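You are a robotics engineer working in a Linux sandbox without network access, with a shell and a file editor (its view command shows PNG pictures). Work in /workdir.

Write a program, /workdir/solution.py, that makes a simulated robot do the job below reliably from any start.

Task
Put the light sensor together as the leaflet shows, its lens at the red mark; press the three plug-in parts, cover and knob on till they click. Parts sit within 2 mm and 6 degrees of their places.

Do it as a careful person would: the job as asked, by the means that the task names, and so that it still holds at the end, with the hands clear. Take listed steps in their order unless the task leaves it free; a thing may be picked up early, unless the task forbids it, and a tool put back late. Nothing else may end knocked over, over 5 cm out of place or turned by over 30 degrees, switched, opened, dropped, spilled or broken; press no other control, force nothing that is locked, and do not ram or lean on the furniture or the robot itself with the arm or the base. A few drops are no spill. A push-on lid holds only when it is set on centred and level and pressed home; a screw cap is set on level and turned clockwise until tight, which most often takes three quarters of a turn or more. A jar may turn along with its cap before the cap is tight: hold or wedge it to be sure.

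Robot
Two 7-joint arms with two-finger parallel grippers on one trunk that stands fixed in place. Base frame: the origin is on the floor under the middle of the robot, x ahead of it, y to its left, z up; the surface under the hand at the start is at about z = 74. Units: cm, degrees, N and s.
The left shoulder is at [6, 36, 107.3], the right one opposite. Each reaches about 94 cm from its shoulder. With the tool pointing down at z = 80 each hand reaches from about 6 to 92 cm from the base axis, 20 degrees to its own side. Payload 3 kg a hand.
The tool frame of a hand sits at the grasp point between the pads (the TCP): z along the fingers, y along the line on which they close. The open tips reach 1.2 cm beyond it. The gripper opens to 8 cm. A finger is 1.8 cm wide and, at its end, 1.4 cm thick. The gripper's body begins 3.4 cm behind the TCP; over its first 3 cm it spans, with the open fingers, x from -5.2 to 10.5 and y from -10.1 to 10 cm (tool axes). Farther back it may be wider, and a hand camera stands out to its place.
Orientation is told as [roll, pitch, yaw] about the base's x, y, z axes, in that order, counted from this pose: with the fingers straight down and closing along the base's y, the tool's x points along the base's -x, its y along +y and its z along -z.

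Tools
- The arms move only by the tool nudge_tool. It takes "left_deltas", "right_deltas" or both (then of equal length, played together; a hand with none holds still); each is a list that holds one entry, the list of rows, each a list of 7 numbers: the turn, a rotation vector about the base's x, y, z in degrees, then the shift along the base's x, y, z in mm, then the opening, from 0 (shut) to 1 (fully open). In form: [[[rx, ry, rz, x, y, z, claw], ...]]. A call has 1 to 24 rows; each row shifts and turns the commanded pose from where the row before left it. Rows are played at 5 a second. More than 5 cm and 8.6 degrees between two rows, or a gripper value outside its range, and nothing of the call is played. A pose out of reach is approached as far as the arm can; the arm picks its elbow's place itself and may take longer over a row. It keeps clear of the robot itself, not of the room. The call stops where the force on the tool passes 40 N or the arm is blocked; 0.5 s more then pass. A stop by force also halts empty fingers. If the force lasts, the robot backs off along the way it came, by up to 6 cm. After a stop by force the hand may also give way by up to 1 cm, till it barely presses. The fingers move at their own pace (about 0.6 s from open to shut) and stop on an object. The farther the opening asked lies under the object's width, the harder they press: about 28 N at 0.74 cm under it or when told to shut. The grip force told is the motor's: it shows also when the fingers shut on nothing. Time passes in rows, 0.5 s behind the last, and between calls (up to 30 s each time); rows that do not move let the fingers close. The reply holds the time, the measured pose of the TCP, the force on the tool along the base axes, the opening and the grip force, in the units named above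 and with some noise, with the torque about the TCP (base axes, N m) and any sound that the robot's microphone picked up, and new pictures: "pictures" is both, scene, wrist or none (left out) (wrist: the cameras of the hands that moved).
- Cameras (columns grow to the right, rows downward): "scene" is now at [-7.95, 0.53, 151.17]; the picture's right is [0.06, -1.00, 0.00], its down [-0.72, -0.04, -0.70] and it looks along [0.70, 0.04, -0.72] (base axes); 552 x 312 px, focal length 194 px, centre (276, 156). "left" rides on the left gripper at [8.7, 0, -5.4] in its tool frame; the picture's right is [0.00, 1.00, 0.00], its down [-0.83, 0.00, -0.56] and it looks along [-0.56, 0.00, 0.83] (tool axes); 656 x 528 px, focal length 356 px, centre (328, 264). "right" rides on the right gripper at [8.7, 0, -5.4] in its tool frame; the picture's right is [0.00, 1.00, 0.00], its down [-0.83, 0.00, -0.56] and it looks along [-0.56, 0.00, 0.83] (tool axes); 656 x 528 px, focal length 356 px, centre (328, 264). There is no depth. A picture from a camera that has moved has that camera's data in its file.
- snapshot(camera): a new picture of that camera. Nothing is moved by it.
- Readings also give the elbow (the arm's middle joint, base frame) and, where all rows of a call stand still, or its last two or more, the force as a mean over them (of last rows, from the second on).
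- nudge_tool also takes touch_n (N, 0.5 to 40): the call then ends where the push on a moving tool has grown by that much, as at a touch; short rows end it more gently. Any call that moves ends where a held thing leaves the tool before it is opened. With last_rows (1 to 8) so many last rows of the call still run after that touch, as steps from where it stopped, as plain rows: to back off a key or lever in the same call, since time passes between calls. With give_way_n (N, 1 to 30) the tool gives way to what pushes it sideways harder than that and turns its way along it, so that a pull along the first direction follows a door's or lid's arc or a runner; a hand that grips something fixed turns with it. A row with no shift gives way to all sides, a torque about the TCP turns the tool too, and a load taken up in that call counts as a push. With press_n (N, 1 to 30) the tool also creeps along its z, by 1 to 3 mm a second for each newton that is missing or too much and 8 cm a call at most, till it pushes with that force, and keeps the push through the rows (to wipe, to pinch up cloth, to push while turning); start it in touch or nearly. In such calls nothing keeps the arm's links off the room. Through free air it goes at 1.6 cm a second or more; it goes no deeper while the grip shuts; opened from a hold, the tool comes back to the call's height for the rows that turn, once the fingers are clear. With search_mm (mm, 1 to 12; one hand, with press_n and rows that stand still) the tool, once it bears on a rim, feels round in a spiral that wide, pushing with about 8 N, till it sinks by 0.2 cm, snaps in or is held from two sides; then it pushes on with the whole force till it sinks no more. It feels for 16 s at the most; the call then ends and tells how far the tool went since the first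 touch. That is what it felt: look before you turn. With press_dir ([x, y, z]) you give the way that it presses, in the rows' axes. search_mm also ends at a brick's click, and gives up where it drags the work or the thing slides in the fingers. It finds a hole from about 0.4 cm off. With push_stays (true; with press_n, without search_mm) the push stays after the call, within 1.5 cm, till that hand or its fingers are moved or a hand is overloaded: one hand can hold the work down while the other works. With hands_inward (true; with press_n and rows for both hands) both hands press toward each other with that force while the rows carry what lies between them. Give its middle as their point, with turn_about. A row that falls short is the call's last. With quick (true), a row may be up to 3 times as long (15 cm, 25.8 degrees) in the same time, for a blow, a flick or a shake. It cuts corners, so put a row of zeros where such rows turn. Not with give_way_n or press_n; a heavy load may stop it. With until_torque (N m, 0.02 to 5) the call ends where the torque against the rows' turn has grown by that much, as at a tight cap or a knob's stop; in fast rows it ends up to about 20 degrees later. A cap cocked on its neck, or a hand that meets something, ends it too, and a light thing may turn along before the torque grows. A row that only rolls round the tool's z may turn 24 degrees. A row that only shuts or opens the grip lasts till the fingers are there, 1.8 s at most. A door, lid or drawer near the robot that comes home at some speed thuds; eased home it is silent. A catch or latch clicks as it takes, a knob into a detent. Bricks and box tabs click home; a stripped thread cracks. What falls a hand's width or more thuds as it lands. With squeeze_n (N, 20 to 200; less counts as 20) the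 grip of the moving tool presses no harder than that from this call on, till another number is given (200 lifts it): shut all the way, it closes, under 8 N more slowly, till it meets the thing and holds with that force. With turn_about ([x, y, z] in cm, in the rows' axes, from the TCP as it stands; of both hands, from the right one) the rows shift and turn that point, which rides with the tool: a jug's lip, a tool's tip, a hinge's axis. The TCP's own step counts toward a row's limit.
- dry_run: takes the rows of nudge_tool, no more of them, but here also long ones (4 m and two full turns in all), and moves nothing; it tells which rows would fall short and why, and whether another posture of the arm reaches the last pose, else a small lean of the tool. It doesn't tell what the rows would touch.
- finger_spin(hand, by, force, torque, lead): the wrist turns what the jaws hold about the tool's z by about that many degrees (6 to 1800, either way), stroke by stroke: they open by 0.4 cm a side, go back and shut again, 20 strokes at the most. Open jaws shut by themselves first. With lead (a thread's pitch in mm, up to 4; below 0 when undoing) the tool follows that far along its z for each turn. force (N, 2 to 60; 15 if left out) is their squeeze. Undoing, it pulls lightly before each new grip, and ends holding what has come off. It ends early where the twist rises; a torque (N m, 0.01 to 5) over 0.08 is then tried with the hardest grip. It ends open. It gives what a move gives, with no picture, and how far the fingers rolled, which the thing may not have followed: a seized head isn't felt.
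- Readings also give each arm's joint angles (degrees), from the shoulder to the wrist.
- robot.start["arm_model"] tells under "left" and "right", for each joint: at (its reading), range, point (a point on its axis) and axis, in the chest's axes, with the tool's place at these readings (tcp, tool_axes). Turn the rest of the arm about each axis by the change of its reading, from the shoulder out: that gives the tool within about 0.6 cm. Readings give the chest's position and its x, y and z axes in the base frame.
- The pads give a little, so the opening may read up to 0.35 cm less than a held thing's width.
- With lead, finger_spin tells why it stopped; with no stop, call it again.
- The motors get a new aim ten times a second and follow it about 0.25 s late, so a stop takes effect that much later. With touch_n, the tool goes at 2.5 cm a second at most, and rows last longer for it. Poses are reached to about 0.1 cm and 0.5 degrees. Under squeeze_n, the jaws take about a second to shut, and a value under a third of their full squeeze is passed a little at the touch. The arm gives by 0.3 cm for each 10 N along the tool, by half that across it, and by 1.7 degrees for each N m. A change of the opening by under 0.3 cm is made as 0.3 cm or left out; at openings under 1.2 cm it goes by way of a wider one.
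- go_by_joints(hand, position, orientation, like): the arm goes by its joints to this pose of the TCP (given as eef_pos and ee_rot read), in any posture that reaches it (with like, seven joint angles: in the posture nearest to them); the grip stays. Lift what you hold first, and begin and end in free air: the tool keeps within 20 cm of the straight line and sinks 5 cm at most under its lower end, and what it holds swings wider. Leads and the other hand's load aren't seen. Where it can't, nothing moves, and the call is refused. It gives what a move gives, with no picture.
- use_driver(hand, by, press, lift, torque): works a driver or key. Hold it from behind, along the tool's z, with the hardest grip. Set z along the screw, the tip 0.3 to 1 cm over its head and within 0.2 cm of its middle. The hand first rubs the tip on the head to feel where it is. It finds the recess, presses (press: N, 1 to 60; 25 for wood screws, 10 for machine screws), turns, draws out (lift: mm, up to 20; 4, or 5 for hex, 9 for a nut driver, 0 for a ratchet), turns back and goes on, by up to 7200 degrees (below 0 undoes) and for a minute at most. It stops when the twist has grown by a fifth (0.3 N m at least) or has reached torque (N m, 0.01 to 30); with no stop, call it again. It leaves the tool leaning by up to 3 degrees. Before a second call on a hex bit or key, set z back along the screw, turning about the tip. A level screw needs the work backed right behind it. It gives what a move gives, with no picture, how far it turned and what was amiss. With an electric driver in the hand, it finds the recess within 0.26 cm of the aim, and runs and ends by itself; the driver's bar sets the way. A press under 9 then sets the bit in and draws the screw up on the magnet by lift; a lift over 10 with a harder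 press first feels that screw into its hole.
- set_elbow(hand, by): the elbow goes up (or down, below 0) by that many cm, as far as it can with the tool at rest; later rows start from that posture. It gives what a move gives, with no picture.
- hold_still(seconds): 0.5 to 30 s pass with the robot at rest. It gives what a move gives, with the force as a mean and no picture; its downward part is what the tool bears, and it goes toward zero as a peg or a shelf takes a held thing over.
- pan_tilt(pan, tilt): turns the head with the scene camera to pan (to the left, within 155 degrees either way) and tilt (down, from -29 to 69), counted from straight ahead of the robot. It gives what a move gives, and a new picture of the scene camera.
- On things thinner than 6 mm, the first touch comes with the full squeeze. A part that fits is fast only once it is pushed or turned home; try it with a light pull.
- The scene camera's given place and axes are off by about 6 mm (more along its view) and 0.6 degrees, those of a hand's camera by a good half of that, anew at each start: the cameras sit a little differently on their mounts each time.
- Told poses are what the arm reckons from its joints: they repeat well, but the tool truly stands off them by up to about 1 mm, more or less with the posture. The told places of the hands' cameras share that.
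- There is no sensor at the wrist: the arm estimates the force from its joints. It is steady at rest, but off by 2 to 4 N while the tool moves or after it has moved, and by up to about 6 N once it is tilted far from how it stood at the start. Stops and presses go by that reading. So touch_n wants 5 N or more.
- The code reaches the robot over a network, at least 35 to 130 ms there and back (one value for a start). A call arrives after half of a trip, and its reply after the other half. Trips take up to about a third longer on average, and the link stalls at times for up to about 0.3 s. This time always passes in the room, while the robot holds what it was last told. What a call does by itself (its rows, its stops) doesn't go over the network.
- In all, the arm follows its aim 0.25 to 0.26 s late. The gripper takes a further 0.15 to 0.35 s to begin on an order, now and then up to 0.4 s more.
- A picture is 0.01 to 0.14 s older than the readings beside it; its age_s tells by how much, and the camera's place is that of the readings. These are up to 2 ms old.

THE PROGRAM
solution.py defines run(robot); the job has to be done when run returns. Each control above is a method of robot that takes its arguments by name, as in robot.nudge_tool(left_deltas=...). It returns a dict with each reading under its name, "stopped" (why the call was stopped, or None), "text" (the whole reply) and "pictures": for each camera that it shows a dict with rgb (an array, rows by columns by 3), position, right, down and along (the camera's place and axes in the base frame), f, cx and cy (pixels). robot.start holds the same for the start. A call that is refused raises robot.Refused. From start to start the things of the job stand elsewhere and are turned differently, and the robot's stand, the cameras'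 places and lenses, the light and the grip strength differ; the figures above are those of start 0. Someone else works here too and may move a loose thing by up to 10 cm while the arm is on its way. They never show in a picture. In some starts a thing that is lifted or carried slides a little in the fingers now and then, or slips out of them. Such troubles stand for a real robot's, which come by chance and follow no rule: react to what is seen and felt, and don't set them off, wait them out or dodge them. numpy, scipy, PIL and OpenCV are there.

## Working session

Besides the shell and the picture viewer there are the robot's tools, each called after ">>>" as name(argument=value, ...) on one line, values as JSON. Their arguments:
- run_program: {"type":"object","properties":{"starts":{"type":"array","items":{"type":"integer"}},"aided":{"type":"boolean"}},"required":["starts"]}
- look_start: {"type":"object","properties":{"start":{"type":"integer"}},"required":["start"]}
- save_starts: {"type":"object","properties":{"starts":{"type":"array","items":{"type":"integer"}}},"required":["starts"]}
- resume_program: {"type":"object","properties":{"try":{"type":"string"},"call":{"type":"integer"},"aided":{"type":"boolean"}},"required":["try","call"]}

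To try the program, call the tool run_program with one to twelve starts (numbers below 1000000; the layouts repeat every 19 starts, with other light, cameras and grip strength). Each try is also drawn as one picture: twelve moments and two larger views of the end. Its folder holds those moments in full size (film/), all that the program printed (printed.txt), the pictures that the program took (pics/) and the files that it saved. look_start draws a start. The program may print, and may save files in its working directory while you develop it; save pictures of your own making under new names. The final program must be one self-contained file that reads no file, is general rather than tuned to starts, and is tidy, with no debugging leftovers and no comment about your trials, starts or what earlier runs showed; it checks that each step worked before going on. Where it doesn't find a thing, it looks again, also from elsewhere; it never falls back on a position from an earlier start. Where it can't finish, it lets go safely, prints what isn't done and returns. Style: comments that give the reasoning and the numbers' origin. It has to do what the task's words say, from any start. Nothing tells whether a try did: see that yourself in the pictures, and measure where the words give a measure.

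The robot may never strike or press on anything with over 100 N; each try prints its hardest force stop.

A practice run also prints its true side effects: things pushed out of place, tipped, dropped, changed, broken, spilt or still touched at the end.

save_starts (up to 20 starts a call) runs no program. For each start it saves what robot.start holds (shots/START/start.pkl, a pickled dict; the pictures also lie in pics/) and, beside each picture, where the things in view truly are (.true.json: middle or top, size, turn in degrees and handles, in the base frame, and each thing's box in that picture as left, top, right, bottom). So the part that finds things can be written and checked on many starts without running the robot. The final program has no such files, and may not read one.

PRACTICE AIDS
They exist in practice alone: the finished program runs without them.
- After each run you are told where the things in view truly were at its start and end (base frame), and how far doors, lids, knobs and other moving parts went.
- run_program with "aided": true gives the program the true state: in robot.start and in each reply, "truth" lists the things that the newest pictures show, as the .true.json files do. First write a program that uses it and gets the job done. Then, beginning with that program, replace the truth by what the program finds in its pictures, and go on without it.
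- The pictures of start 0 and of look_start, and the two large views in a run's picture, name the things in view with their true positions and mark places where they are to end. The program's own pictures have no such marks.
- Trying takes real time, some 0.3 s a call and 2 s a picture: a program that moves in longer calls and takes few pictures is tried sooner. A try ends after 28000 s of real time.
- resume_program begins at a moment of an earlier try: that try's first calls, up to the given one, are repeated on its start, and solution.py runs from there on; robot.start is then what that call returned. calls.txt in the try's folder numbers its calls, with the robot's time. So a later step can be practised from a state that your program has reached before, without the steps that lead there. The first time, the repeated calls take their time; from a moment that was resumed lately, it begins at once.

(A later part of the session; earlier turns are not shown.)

```bash
cd /workdir && ls -la . src dev runs v | head -120 && cat src/00_head.py src/10_geometry.py
```

```text
.:
total 56
drwxr-xr-x  9 agent agent  4096 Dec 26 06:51 .
drwxr-xr-x 22 root  root   4096 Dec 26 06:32 ..
drwxr-xr-x  2 agent agent  4096 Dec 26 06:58 dev
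drwxr-xr-x  2 agent agent  4096 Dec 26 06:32 pics
drwxr-xr-x  7 agent agent  4096 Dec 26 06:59 runs
drwxr-xr-x 21 agent agent  4096 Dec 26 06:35 shots
-rw-r--r--  1 agent agent 15852 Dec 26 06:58 solution.py
drwxr-xr-x  2 agent agent  4096 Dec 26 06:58 src
drwxr-xr-x  3 agent agent  4096 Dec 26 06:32 start0
-rw-r--r--  1 agent agent   548 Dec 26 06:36 tab.py
drwxr-xr-x  2 agent agent  4096 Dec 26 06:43 v

dev:
total 68
drwxr-xr-x 2 agent agent 4096 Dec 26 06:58 .
drwxr-xr-x 9 agent agent 4096 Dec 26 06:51 ..
-rw-r--r-- 1 agent agent 2055 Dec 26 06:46 ba.py
-rw-r--r-- 1 agent agent 1733 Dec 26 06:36 base.py
-rw-r--r-- 1 agent agent  542 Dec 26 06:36 e1.py
-rw-r--r-- 1 agent agent 2182 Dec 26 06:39 e2.py
-rw-r--r-- 1 agent agent 2464 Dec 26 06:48 e3.py
-rw-r--r-- 1 agent agent 2131 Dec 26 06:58 e4.py
-rw-r--r-- 1 agent agent 4884 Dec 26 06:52 fit0.py
-rw-r--r-- 1 agent agent 1833 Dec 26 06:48 kin0.py
-rw-r--r-- 1 agent agent 2209 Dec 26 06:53 m1.py
-rw-r--r-- 1 agent agent 3688 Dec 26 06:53 m2.py
-rw-r--r-- 1 agent agent 1000 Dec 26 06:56 m3.py
-rw-r--r-- 1 agent agent 1090 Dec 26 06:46 ortho.py
-rw-r--r-- 1 agent agent  718 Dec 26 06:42 sheet.py
-rw-r--r-- 1 agent agent  197 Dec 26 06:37 up.py

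runs:
total 28
drwxr-xr-x 7 agent agent 4096 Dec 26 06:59 .
drwxr-xr-x 9 agent agent 4096 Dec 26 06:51 ..
drwxr-xr-x 4 agent agent 4096 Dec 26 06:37 002_start0
drwxr-xr-x 4 agent agent 4096 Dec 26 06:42 003_start0
drwxr-xr-x 4 agent agent 4096 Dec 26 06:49 004_start0
drwxr-xr-x 4 agent agent 4096 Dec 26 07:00 005_start20
drwxr-xr-x 4 agent agent 4096 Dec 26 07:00 005_start22

src:
total 40
drwxr-xr-x 2 agent agent 4096 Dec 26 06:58 .
drwxr-xr-x 9 agent agent 4096 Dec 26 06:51 ..
-rw-r--r-- 1 agent agent  177 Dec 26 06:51 00_head.py
-rw-r--r-- 1 agent agent 8261 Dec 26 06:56 10_geometry.py
-rw-r--r-- 1 agent agent 4471 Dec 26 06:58 20_shapes.py
-rw-r--r-- 1 agent agent 5283 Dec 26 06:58 40_arms.py

v:
total 17604
drwxr-xr-x 2 agent agent    4096 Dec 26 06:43 .
drwxr-xr-x 9 agent agent    4096 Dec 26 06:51 ..
-rw-r--r-- 1 agent agent 1638448 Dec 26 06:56 a.png
-rw-r--r-- 1 agent agent 1213650 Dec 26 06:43 b.png
-rw-r--r-- 1 agent agent 1139073 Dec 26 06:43 c.png
-rw-r--r-- 1 agent agent 1498873 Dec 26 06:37 u0.png
-rw-r--r-- 1 agent agent 1600136 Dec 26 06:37 u1.png
-rw-r--r-- 1 agent agent 1567400 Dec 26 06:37 u2.png
-rw-r--r-- 1 agent agent 1686386 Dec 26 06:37 u3.png
-rw-r--r-- 1 agent agent 1633160 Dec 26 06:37 u4.png
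-rw-r--r-- 1 agent agent 1634078 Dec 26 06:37 u5.png
-rw-r--r-- 1 agent agent 1612572 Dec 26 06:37 u6.png
-rw-r--r-- 1 agent agent 1389450 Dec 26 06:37 u7.png
-rw-r--r-- 1 agent agent 1380428 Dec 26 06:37 u8.png
import itertools

import cv2
import numpy as np
from scipy.spatial import ConvexHull
from scipy.spatial.transform import Rotation

HANDS = ("left", "right")
X, Y, Z = np.eye(3)


# --------------------------------------------------------------------------
# Poses (4 x 4 matrices, cm) and shapes (sets of convex solids)
# --------------------------------------------------------------------------

def pose(place=(0, 0, 0), axes=None):
    matrix = np.eye(4)
    matrix[:3, 3] = place
    if axes is not None:
        matrix[:3, :3] = axes
    return matrix


def turn(axis, degrees):
    return Rotation.from_rotvec(np.asarray(axis, float) * degrees, degrees=True).as_matrix()


def unit(vector):
    return vector / (np.linalg.norm(vector, axis=-1, keepdims=True) + 1e-12)


def inverse(matrix):
    return pose(-matrix[:3, :3].T @ matrix[:3, 3], matrix[:3, :3].T)


def apply(matrix, points):
    return np.asarray(points, float) @ matrix[:3, :3].T + matrix[:3, 3]


def shifted(matrix, shift):
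    """The pose moved along the axes that it is given in."""
    return pose(shift) @ matrix


def turned_about(matrix, point, axes):
    return pose(point - axes @ point, axes) @ matrix


def angle_between(a, b):
    """Degrees between the orientations of two poses."""
    return np.degrees(np.arccos(np.clip((np.trace(a[:3, :3].T @ b[:3, :3]) - 1) / 2, -1, 1)))


def tool_axes(along, closing):
    """The tool's axes from the way its fingers point and the line they close on."""
    along = unit(np.asarray(along, float))
    closing = unit(closing - along * (closing @ along))
    return np.column_stack([np.cross(closing, along), closing, along])


def spread_directions(count):
    """Unit vectors spread evenly over the sphere (a Fibonacci lattice)."""
    z = 1 - (2 * np.arange(count) + 1) / count
    around = np.arange(count) * np.pi * (3 - np.sqrt(5))
    return np.column_stack([np.sqrt(1 - z * z) * np.cos(around), np.sqrt(1 - z * z) * np.sin(around), z])


class Solid:
    """A convex piece of one stuff; `rounding` is the radius of its edges."""

    def __init__(self, corners, stuff, rounding=0.0):
        self.corners, self.stuff, self.rounding = np.array(corners, float), stuff, rounding
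        hull = ConvexHull(self.corners)
        _, first, face = np.unique(hull.equations.round(4) + 0.0, axis=0, return_index=True, return_inverse=True)
        face = face.ravel()
        self.planes = hull.equations[first]
        self.triangles = [(self.corners[t], self.planes[f, :3]) for t, f in zip(hull.simplices, face)]
        self.edges = [(*np.delete(hull.simplices[i], k), face[i], face[j])
                      for i, row in enumerate(hull.neighbors) for k, j in enumerate(row)
                      if i < j and face[i] != face[j]]


def box(x, y, z, stuff, rounding=0.0):
    """Each extent is a pair (from, to), or one number for +- that much."""
    spans = [(-s, s) if np.isscalar(s) else s for s in (x, y, z)]
    return Solid(list(itertools.product(*spans)), stuff, rounding)


def stack(levels, stuff):
    """A centred prism along z through the levels (half x, half y, z)."""
    return Solid([(i * x, j * y, z) for x, y, z in levels for i in (-1, 1) for j in (-1, 1)], stuff)


def rod(axis, foot, levels, stuff, sides=20):
    """A round piece through the levels (radius, distance from `foot` along `axis`)."""
    across = unit(np.cross(axis, X if abs(axis[0]) < 0.5 else Y))
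    ring = np.array([turn(axis, 360 * k / sides) @ across for k in range(sides)])
    return Solid(np.vstack([np.array(foot) + radius * ring + h * axis for radius, h in levels]), stuff)


def frame(x, y, half_x, half_y, wall, z, stuff):
    """Four walls round a rectangular opening with its middle at (x, y)."""
    return ([box((x - half_x - wall, x + half_x + wall), (y + s * half_y, y + s * (half_y + wall)), z, stuff)
             for s in (-1, 1)]
            + [box((x + s * half_x, x + s * (half_x + wall)), (y - half_y, y + half_y), z, stuff) for s in (-1, 1)])


class Shape:
    """Convex solids, with points along their edges for fitting them to pictures."""

    def __init__(self, solids, spacing=0.15):
        self.solids = solids
        self.planes = np.vstack([s.planes for s in solids]).astype(np.float32)
        self.first_plane = np.cumsum([0] + [len(s.planes) for s in solids[:-1]])
        self.corners = np.vstack([s.corners for s in solids])
        self.low, self.high = self.corners.min(0), self.corners.max(0)
        self.middle = (self.low + self.high) / 2
        self.radius = np.linalg.norm(self.corners - self.middle, axis=1).max()
        self.stuffs = sorted({s.stuff for s in solids})
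        self._sample_edges(spacing)

    def _sample_edges(self, spacing):
        rows, offset = [], 0
        for solid in self.solids:
            for a, b, i, j in solid.edges:
                length = np.linalg.norm(solid.corners[b] - solid.corners[a])
                count = max(1, int(length / spacing))
                rows += [(a + offset, b + offset, (k + 0.5) / count, solid.rounding,
                          self.stuffs.index(solid.stuff), *solid.planes[i, :3], *solid.planes[j, :3])
                         for k in range(count)]
            offset += len(solid.corners)
        rows = np.array(rows)
        a, b = self.corners[rows[:, 0].astype(int)], self.corners[rows[:, 1].astype(int)]
        points, one, two = a + rows[:, 2:3] * (b - a), rows[:, 5:8], rows[:, 8:11]
        # An edge doesn't show where a neighbouring solid carries one of its faces straight on.
        lean = (one * two).sum(1, keepdims=True)
        past_one, past_two = unit(two - lean * one), unit(one - lean * two)
        keep, sharp = self.distance(points) > -0.004, lean[:, 0] < 0.85
        for normal, past in ((one, past_one), (two, past_two)):
            keep &= ~(sharp & (self.distance(points + 0.03 * past - 0.01 * normal) < 0)
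                      & (self.distance(points + 0.03 * past + 0.01 * normal) > 0))
        self.edge_rows = rows[keep]
        self.edge_points, self.edge_ways = points[keep], unit(b - a)[keep]
        self.edge_normals = one[keep], two[keep]
        self.edge_rounding, self.edge_stuff = rows[keep, 3:4], rows[keep, 4].astype(int)
        self.edge_sharp = sharp[keep]

    def distance(self, points):
        """How far points lie outside (below 0: inside); too small, never too large, near corners."""
        depth = points.astype(np.float32) @ self.planes[:, :3].T + self.planes[:, 3]
        return np.maximum.reduceat(depth, self.first_plane, axis=1).min(1)

    def hides(self, points, eye, shrink=0.012):
        """Whether the line from each point to the eye passes through the shape."""
        hidden = np.zeros(len(points), bool)
        ray = eye - points
        along = np.clip(((self.middle - points) * ray).sum(1) / (ray * ray).sum(1), 0, 1)
        near = np.linalg.norm(points + along[:, None] * ray - self.middle, axis=1) < self.radius
        if near.any():
            start = points[near].astype(np.float32) @ self.planes[:, :3].T + (self.planes[:, 3] + shrink)
            slope = ray[near].astype(np.float32) @ self.planes[:, :3].T + np.float32(1e-9)
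            cut = -start / slope
            enter = np.maximum.reduceat(np.where(slope < 0, cut, 0), self.first_plane, axis=1)
            leave = np.minimum.reduceat(np.where(slope > 0, cut, 1), self.first_plane, axis=1)
            hidden[near] = (np.maximum(enter, 0) < np.minimum(leave, 1)).any(1)
        return hidden

    def surface(self, spacing):
        """Points over the outer surface: places, normals, areas and the index of their stuff."""
        rows = []
        for solid in self.solids:
            for (a, b, c), normal in solid.triangles:
                area = np.linalg.norm(np.cross(b - a, c - a)) / 2
                count = max(1, int(round(area / spacing ** 2)))
                # The plastic-number lattice, folded into the triangle, covers it evenly.
                u = (1 / 3 + np.arange(count)[:, None] * np.array([0.754878, 0.569840])) % 1
                u = np.where(u.sum(1, keepdims=True) > 1, 1 - u, u)
                rows += [(*p, *normal, area / count, self.stuffs.index(solid.stuff))
                         for p in a + u[:, :1] * (b - a) + u[:, 1:] * (c - a)]
        rows = np.array(rows)
        rows = rows[self.distance(rows[:, :3] + 0.003 * rows[:, 3:6]) > 0]
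        return rows[:, :3], rows[:, 3:6], rows[:, 6], rows[:, 7].astype(int)
```

```bash
cd /workdir && cat src/20_shapes.py src/40_arms.py dev/e4.py
```

```text
# --------------------------------------------------------------------------
# The kit. Sizes are in cm, measured by fitting these solids to close-up
# pictures from several sides. Every thing has the axes that it has in the
# finished sensor: x across, y along it toward the red mark, z up from its
# underside. So each seat is a plain shift from the base.
# --------------------------------------------------------------------------

TRAY_HALF, TRAY_THICKNESS = (11.0, 25.0), 0.8
PINS = ((-1.625, 3.7), (1.625, -2.2))
SOCKETS = {"relay": (2.48, 0.54, 0.79), "fuse": (-1.55, 0.79, 0.19), "plug": (-3.3, 0.84, 0.39)}  # y, half sizes
SIGNS = (-1, 1)


def tray_solids():
    """The kit board with the nest of the base and the holders that the parts came in."""
    solids = [box(*TRAY_HALF, (-TRAY_THICKNESS, 0), "tray")] + frame(0, 0, 2.67, 5.57, 0.78, (0, 0.76), "grey")
    for y, (_, half_x, half_y) in zip((-10.5, -15.8, -21.1), SOCKETS.values()):
        solids += frame(4.5, y, half_x + 0.03, half_y + 0.03, 0.28, (0, 0.48), "grey")
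    for x, side in itertools.product((-4.0, 4.5), SIGNS):
        solids += [box((x + side * inner, x + side * 2.29), y, (0, 1.38), "grey")
                   for inner, y in ((1.42, (19.84, 20.28)), (2.01, (20.28, 20.72)), (1.42, (20.72, 21.16)))]
    return solids + [box((2.8, 6.2), (y - 0.25, y + 0.25), (0, 0.8), "grey") for y in (9.75, 15.25)]


def base_solids():
    """Floor, red mark, low walls, ledges for the board, slotted posts and two pins."""
    solids = [box(2.6, 5.5, (0, 0.25), "grey"), box(1.1, (3.0, 4.4), (0.25, 0.265), "red")]
    for s in SIGNS:
        solids += [box((s * 2.31, s * 2.6), 5.5, (0.25, 1.35), "grey"),
                   box((s * 1.86, s * 2.31), 4.0, (0.25, 0.75), "grey")]
        solids += [box((s * inner, s * 2.245), (t * y0, t * y1), (0.25, 3.77), "grey") for t in SIGNS
                   for inner, y0, y1 in ((1.615, 4.515, 4.81), (2.0, 4.81, 5.2), (1.615, 5.2, 5.5))]
    return solids + [rod(Z, (x, y, 0), [(0.2, 0.25), (0.2, 1.2), (0.12, 1.45)], "grey", 12) for x, y in PINS]


def board_solids():
    """The circuit board: trimmer with its shaft, three sockets, two holes for the pins."""
    solids = [box(2.2, 4.3, (0, 0.16), "board"), box(0.7, 0.7, (0.16, 2.36), "blue", 0.06),
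              rod(Z, (0, 0, 0), [(0.3, 2.36), (0.3, 4.05), (0.2, 4.2)], "metal", 16)]
    for y, half_x, half_y in SOCKETS.values():
        solids += frame(0, y, half_x, half_y, 0.18, (0.16, 0.76), "dark")
    return solids + [rod(Z, (x, y, 0), [(0.25, 0.1), (0.25, 0.175)], "hole", 12) for x, y in PINS]


def plug_in_solids(name, half_x, half_y, top, stuff, foot_stuff):
    """A rounded body on a chamfered foot, 0.04 smaller all round than its socket."""
    x, y = SOCKETS[name][1] - 0.04, SOCKETS[name][2] - 0.04
    return [box(half_x, half_y, (0.6, top), stuff, 0.07),
            stack([(x - 0.07, y - 0.07, 0), (x, y, 0.15), (x, y, 0.6)], foot_stuff)]


def panel_plate(stuff):
    return stack([(1.865, 0.07, 0), (1.94, 0.145, 0.15), (1.94, 0.145, 3.45)], stuff)


def cover_solids():
    """Lid with the hole for the shaft, two walls, and the label on the wall toward -x."""
    return ([box(2.6, 5.5, (2.42, 2.67), "blue"), rod(Z, (0, 0, 0), [(0.4, 2.6), (0.4, 2.685)], "hole"),
             box((-2.615, -2.6), 1.82, (0.53, 1.96), "white")]
            + [box((s * 2.31, s * 2.6), 5.5, (0, 2.42), "blue") for s in SIGNS])


BOSS = (0, 0, 1.88)  # where the lens and the connector stand on their plates
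SHAPES = {
    "tray": Shape(tray_solids(), 0.25),
    "base": Shape(base_solids(), 0.2),
    "board": Shape(board_solids()),
    "relay": Shape(plug_in_solids("relay", 0.74, 0.995, 2.3, "orange", "dark"), 0.1),
    "fuse": Shape(plug_in_solids("fuse", 0.95, 0.25, 1.9, "yellow", "metal"), 0.1),
    "plug": Shape(plug_in_solids("plug", 1.01, 0.55, 2.1, "green", "dark"), 0.1),
    "lens panel": Shape([panel_plate("red"), rod(Y, BOSS, [(1.08, 0.145), (1.08, 0.645)], "dark"),
                         rod(Y, BOSS, [(0.95, 0.645), (0.75, 0.72), (0.35, 0.78)], "red")]),
    "socket panel": Shape([panel_plate("dark"), rod(-Y, BOSS, [(0.82, 0.145), (0.82, 0.41)], "metal", 12),
                           rod(-Y, BOSS, [(0.59, 0.41), (0.59, 1.45)], "metal", 16)]),
    "cover": Shape(cover_solids(), 0.25),
    "knob": Shape([rod(Z, (0, 0, 0), [(0.81, 0), (0.81, 1.2), (0.74, 1.3)], "dark"),
                   rod(Z, (0, 0, 0), [(0.56, 1.3), (0.56, 1.315)], "white")], 0.1),
}


# --------------------------------------------------------------------------
# The arms' geometry
# --------------------------------------------------------------------------

DOWN = np.diag([-1.0, 1.0, -1.0])  # the tool's axes at roll, pitch, yaw = 0


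class Arm:
    """Forward and inverse kinematics from robot.start["arm_model"], for many poses at once."""

    def __init__(self, start, hand):
        model = start["arm_model"][hand]
        chest = pose(start["chest position"], np.array(start["chest axes"]).T)
        self.at = np.array(model["at"])
        self.points = apply(chest, model["point"])
        self.axes = unit(np.array(model["axis"]) @ chest[:3, :3].T)
        self.crosses = np.array([np.cross(np.eye(3), axis) for axis in self.axes])
        self.tool = chest @ pose(model["tcp"], Rotation.from_matrix(np.array(model["tool_axes"]).T).as_matrix())
        # Some room is left at each end for the straight moves that follow a planned posture;
        # joint 6 stays above 8 degrees, where the hand's camera is clear of the forearm.
        self.low, self.high = np.array(model["range"]).T + np.array([[6], [-6]])
        self.low[5] = 8
        # Elbow up and the wrist straight: the middle of the postures that suit a table.
        self.easy = np.array([15, 30, 0, 100, 0, 70, -45.0])
        self.leeway = np.array([90, 90, 60, 110, 130, 85, 170.0])

    def forward(self, joints):
        """The tool's poses, and a point on each joint's axis with the axis."""
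        angles = np.radians(np.atleast_2d(joints) - self.at)[:, :, None, None]
        turns = np.eye(3) + np.sin(angles) * self.crosses + (1 - np.cos(angles)) * (self.crosses @ self.crosses)
        axes, shift = np.tile(np.eye(3), (len(turns), 1, 1)), np.zeros((len(turns), 3))
        points, ways = [], []
        for j in range(7):
            points.append(axes @ self.points[j] + shift)
            ways.append(axes @ self.axes[j])
            axes = axes @ turns[:, j]
            shift = points[-1] - axes @ self.points[j]
        tools = np.tile(np.eye(4), (len(turns), 1, 1))
        tools[:, :3, :3], tools[:, :3, 3] = axes @ self.tool[:3, :3], axes @ self.tool[:3, 3] + shift
        return tools, np.stack(points, 1), np.stack(ways, 1)

    def solve(self, tools, joints, rounds=36, ease=0.25):
        """Damped least squares from the given joints; the spare joint drifts toward the easy posture."""
        joints = np.array(joints, float)
        for step in range(rounds):
            now, points, ways = self.forward(joints)
            spin = Rotation.from_matrix(tools[:, :3, :3] @ now[:, :3, :3].transpose(0, 2, 1)).as_rotvec()
            error = np.hstack([(tools[:, :3, 3] - now[:, :3, 3]) / 30, spin])  # 30 cm count as a radian
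            jacobian = np.concatenate([np.cross(ways, now[:, None, :3, 3] - points) / 30, ways], 2).transpose(0, 2, 1)
            free = np.ones_like(joints)
            drift = -ease * (step < rounds - 8) * self._strain(joints, 3)
            for _ in range(2):  # a joint that would run into its limit is left out of the second try
                held = jacobian * free[:, None]
                rest = error - (held @ drift[..., None])[..., 0]
                pull = np.linalg.solve(held @ held.transpose(0, 2, 1) + 4e-4 * np.eye(6), rest[..., None])
                change = free * drift + (held.transpose(0, 2, 1) @ pull)[..., 0]
                free = free * ~(((joints <= self.low) & (change < 0)) | ((joints >= self.high) & (change > 0)))
            change *= np.minimum(1, 0.4 / (np.abs(change).max(1, keepdims=True) + 1e-9))
            joints = np.clip(joints + np.degrees(change), self.low, self.high)
        return joints, np.linalg.norm(error, axis=1) < 0.003

    def _strain(self, joints, power):
        return ((joints - self.easy) / self.leeway) ** power

    def postures(self, tools, now=None):
        """The best posture for each tool pose and its cost (infinite: out of reach)."""
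        tools = np.asarray(tools)
        seeds = [self.easy + [0, 0, 0, 0, wrist, 0, roll] for wrist, roll in ((0, -100), (0, 100), (80, -60), (80, 90))]
        seeds = np.array(seeds + ([] if now is None else [now]))
        joints, reached = self.solve(np.repeat(tools, len(seeds), 0), np.tile(seeds, (len(tools), 1)))
        room = np.minimum(joints - self.low, self.high - joints)
        cost = self._strain(joints, 4).sum(1) + (np.maximum(0, 1 - room / 15) ** 2).sum(1)
        if now is not None:
            cost += np.abs(joints - now).max(1) / 300
        cost = np.where(reached, cost, np.inf).reshape(len(tools), -1)
        best = cost.argmin(1)
        return joints.reshape(len(tools), -1, 7)[np.arange(len(tools)), best], cost.min(1)

    def balls(self, joints):
        """Balls that wrap the arm from the shoulder to the flange: centres and radii."""
        tools, points, _ = self.forward(joints)
        shoulder, elbow, wrist = points[:, 1], points[:, 3], points[:, 5]
        centres = [shoulder + t * (elbow - shoulder) for t in (0, 0.33, 0.67, 1)]
        centres += [elbow + t * (wrist - elbow) for t in (0.25, 0.5, 0.75, 1)]
        centres += [tools[:, :3, 3] - back * tools[:, :3, 2] for back in (23, 15)]
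        return np.stack(centres, 1), np.array([11, 9, 10, 11, 9, 8, 10, 10, 6.5, 6.5])
import pickle
def run(robot):
    np.set_printoptions(precision=2,suppress=True,linewidth=200)
    st=robot.start; arms={h:Arm(st,h) for h in HANDS}; S={'last':st}; log=[]; claw={'left':1,'right':1}
    def keep(r,tag):
        for c,p in r['pictures'].items():
            p=dict(p); p.update(tag=tag,cam=c,reading={k:v for k,v in r.items() if k!='pictures'}); log.append(p)
    keep(st,'start')
    th={t['name']:t for t in st['truth']}; kit=np.array(th['sensor kit board']['centre']); kit[2]=74.8
    CP=np.array([8.7,0,-5.4]); CA=np.array([-.563,0,.826])
    def go(h,T,q):
        try: S['last']=robot.go_by_joints(hand=h,position=T[:3,3].tolist(),orientation=Rotation.from_matrix(T[:3,:3]@DOWN).as_euler('xyz',degrees=True).tolist(),like=q.tolist())
        except robot.Refused as e: print('refused',e); return False
        print(h,q,np.array(S['last'][h+'_joint angles'])-q,S['last']['t'],S['last']['stopped']); return True
    def pic(h,tag):
        r=robot.nudge_tool(**{h+'_deltas':[[[0]*6+[claw[h]]]*2]},pictures='wrist'); S['last']=r; keep(r,tag)
    def look(h,target,yaw,dist,tag):
        Ts=[]
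        for lean in (0,10,20,30):
            out=unit((target-arms[h].points[0])*[1,1,0]); R=turn(np.cross(out,Z),lean)@turn(Z,yaw)@DOWN
            Ts.append(pose(target-R@(CP+dist*CA),R))
        q,c=arms[h].postures(Ts,np.array(S['last'][h+'_joint angles'])); c=c+np.arange(4)*.3+np.array([1e9 if T[2,3]<83 else 0 for T in Ts]); i=c.argmin()
        if c[i]>1e6: print('unreachable',h,yaw); return
        if go(h,Ts[i],q[i]): pic(h,tag)
    def park(h):
        T=pose((42,30 if h=='left' else -30,106),DOWN); q,c=arms[h].postures([T],np.array(S['last'][h+'_joint angles'])); go(h,T,q[0])
    park('right')
    for h,s in(('left',1),('right',-1)):
        for yaw in(70,0,-80,-170): look(h,kit+[3,12*s,0],yaw*s,25,'survey')
        look(h,kit+[0,0,1],-60*s,17,'base')
        claw[h]=.3; robot.nudge_tool(**{h+'_deltas':[[[0]*6+[claw[h]]]*4]})
        look(h,kit+[4,12*s,1],0,17,'side'); claw[h]=1; robot.nudge_tool(**{h+'_deltas':[[[0]*6+[claw[h]]]*4]})
        park(h)
    pickle.dump(log,open('log.pkl','wb'))
```

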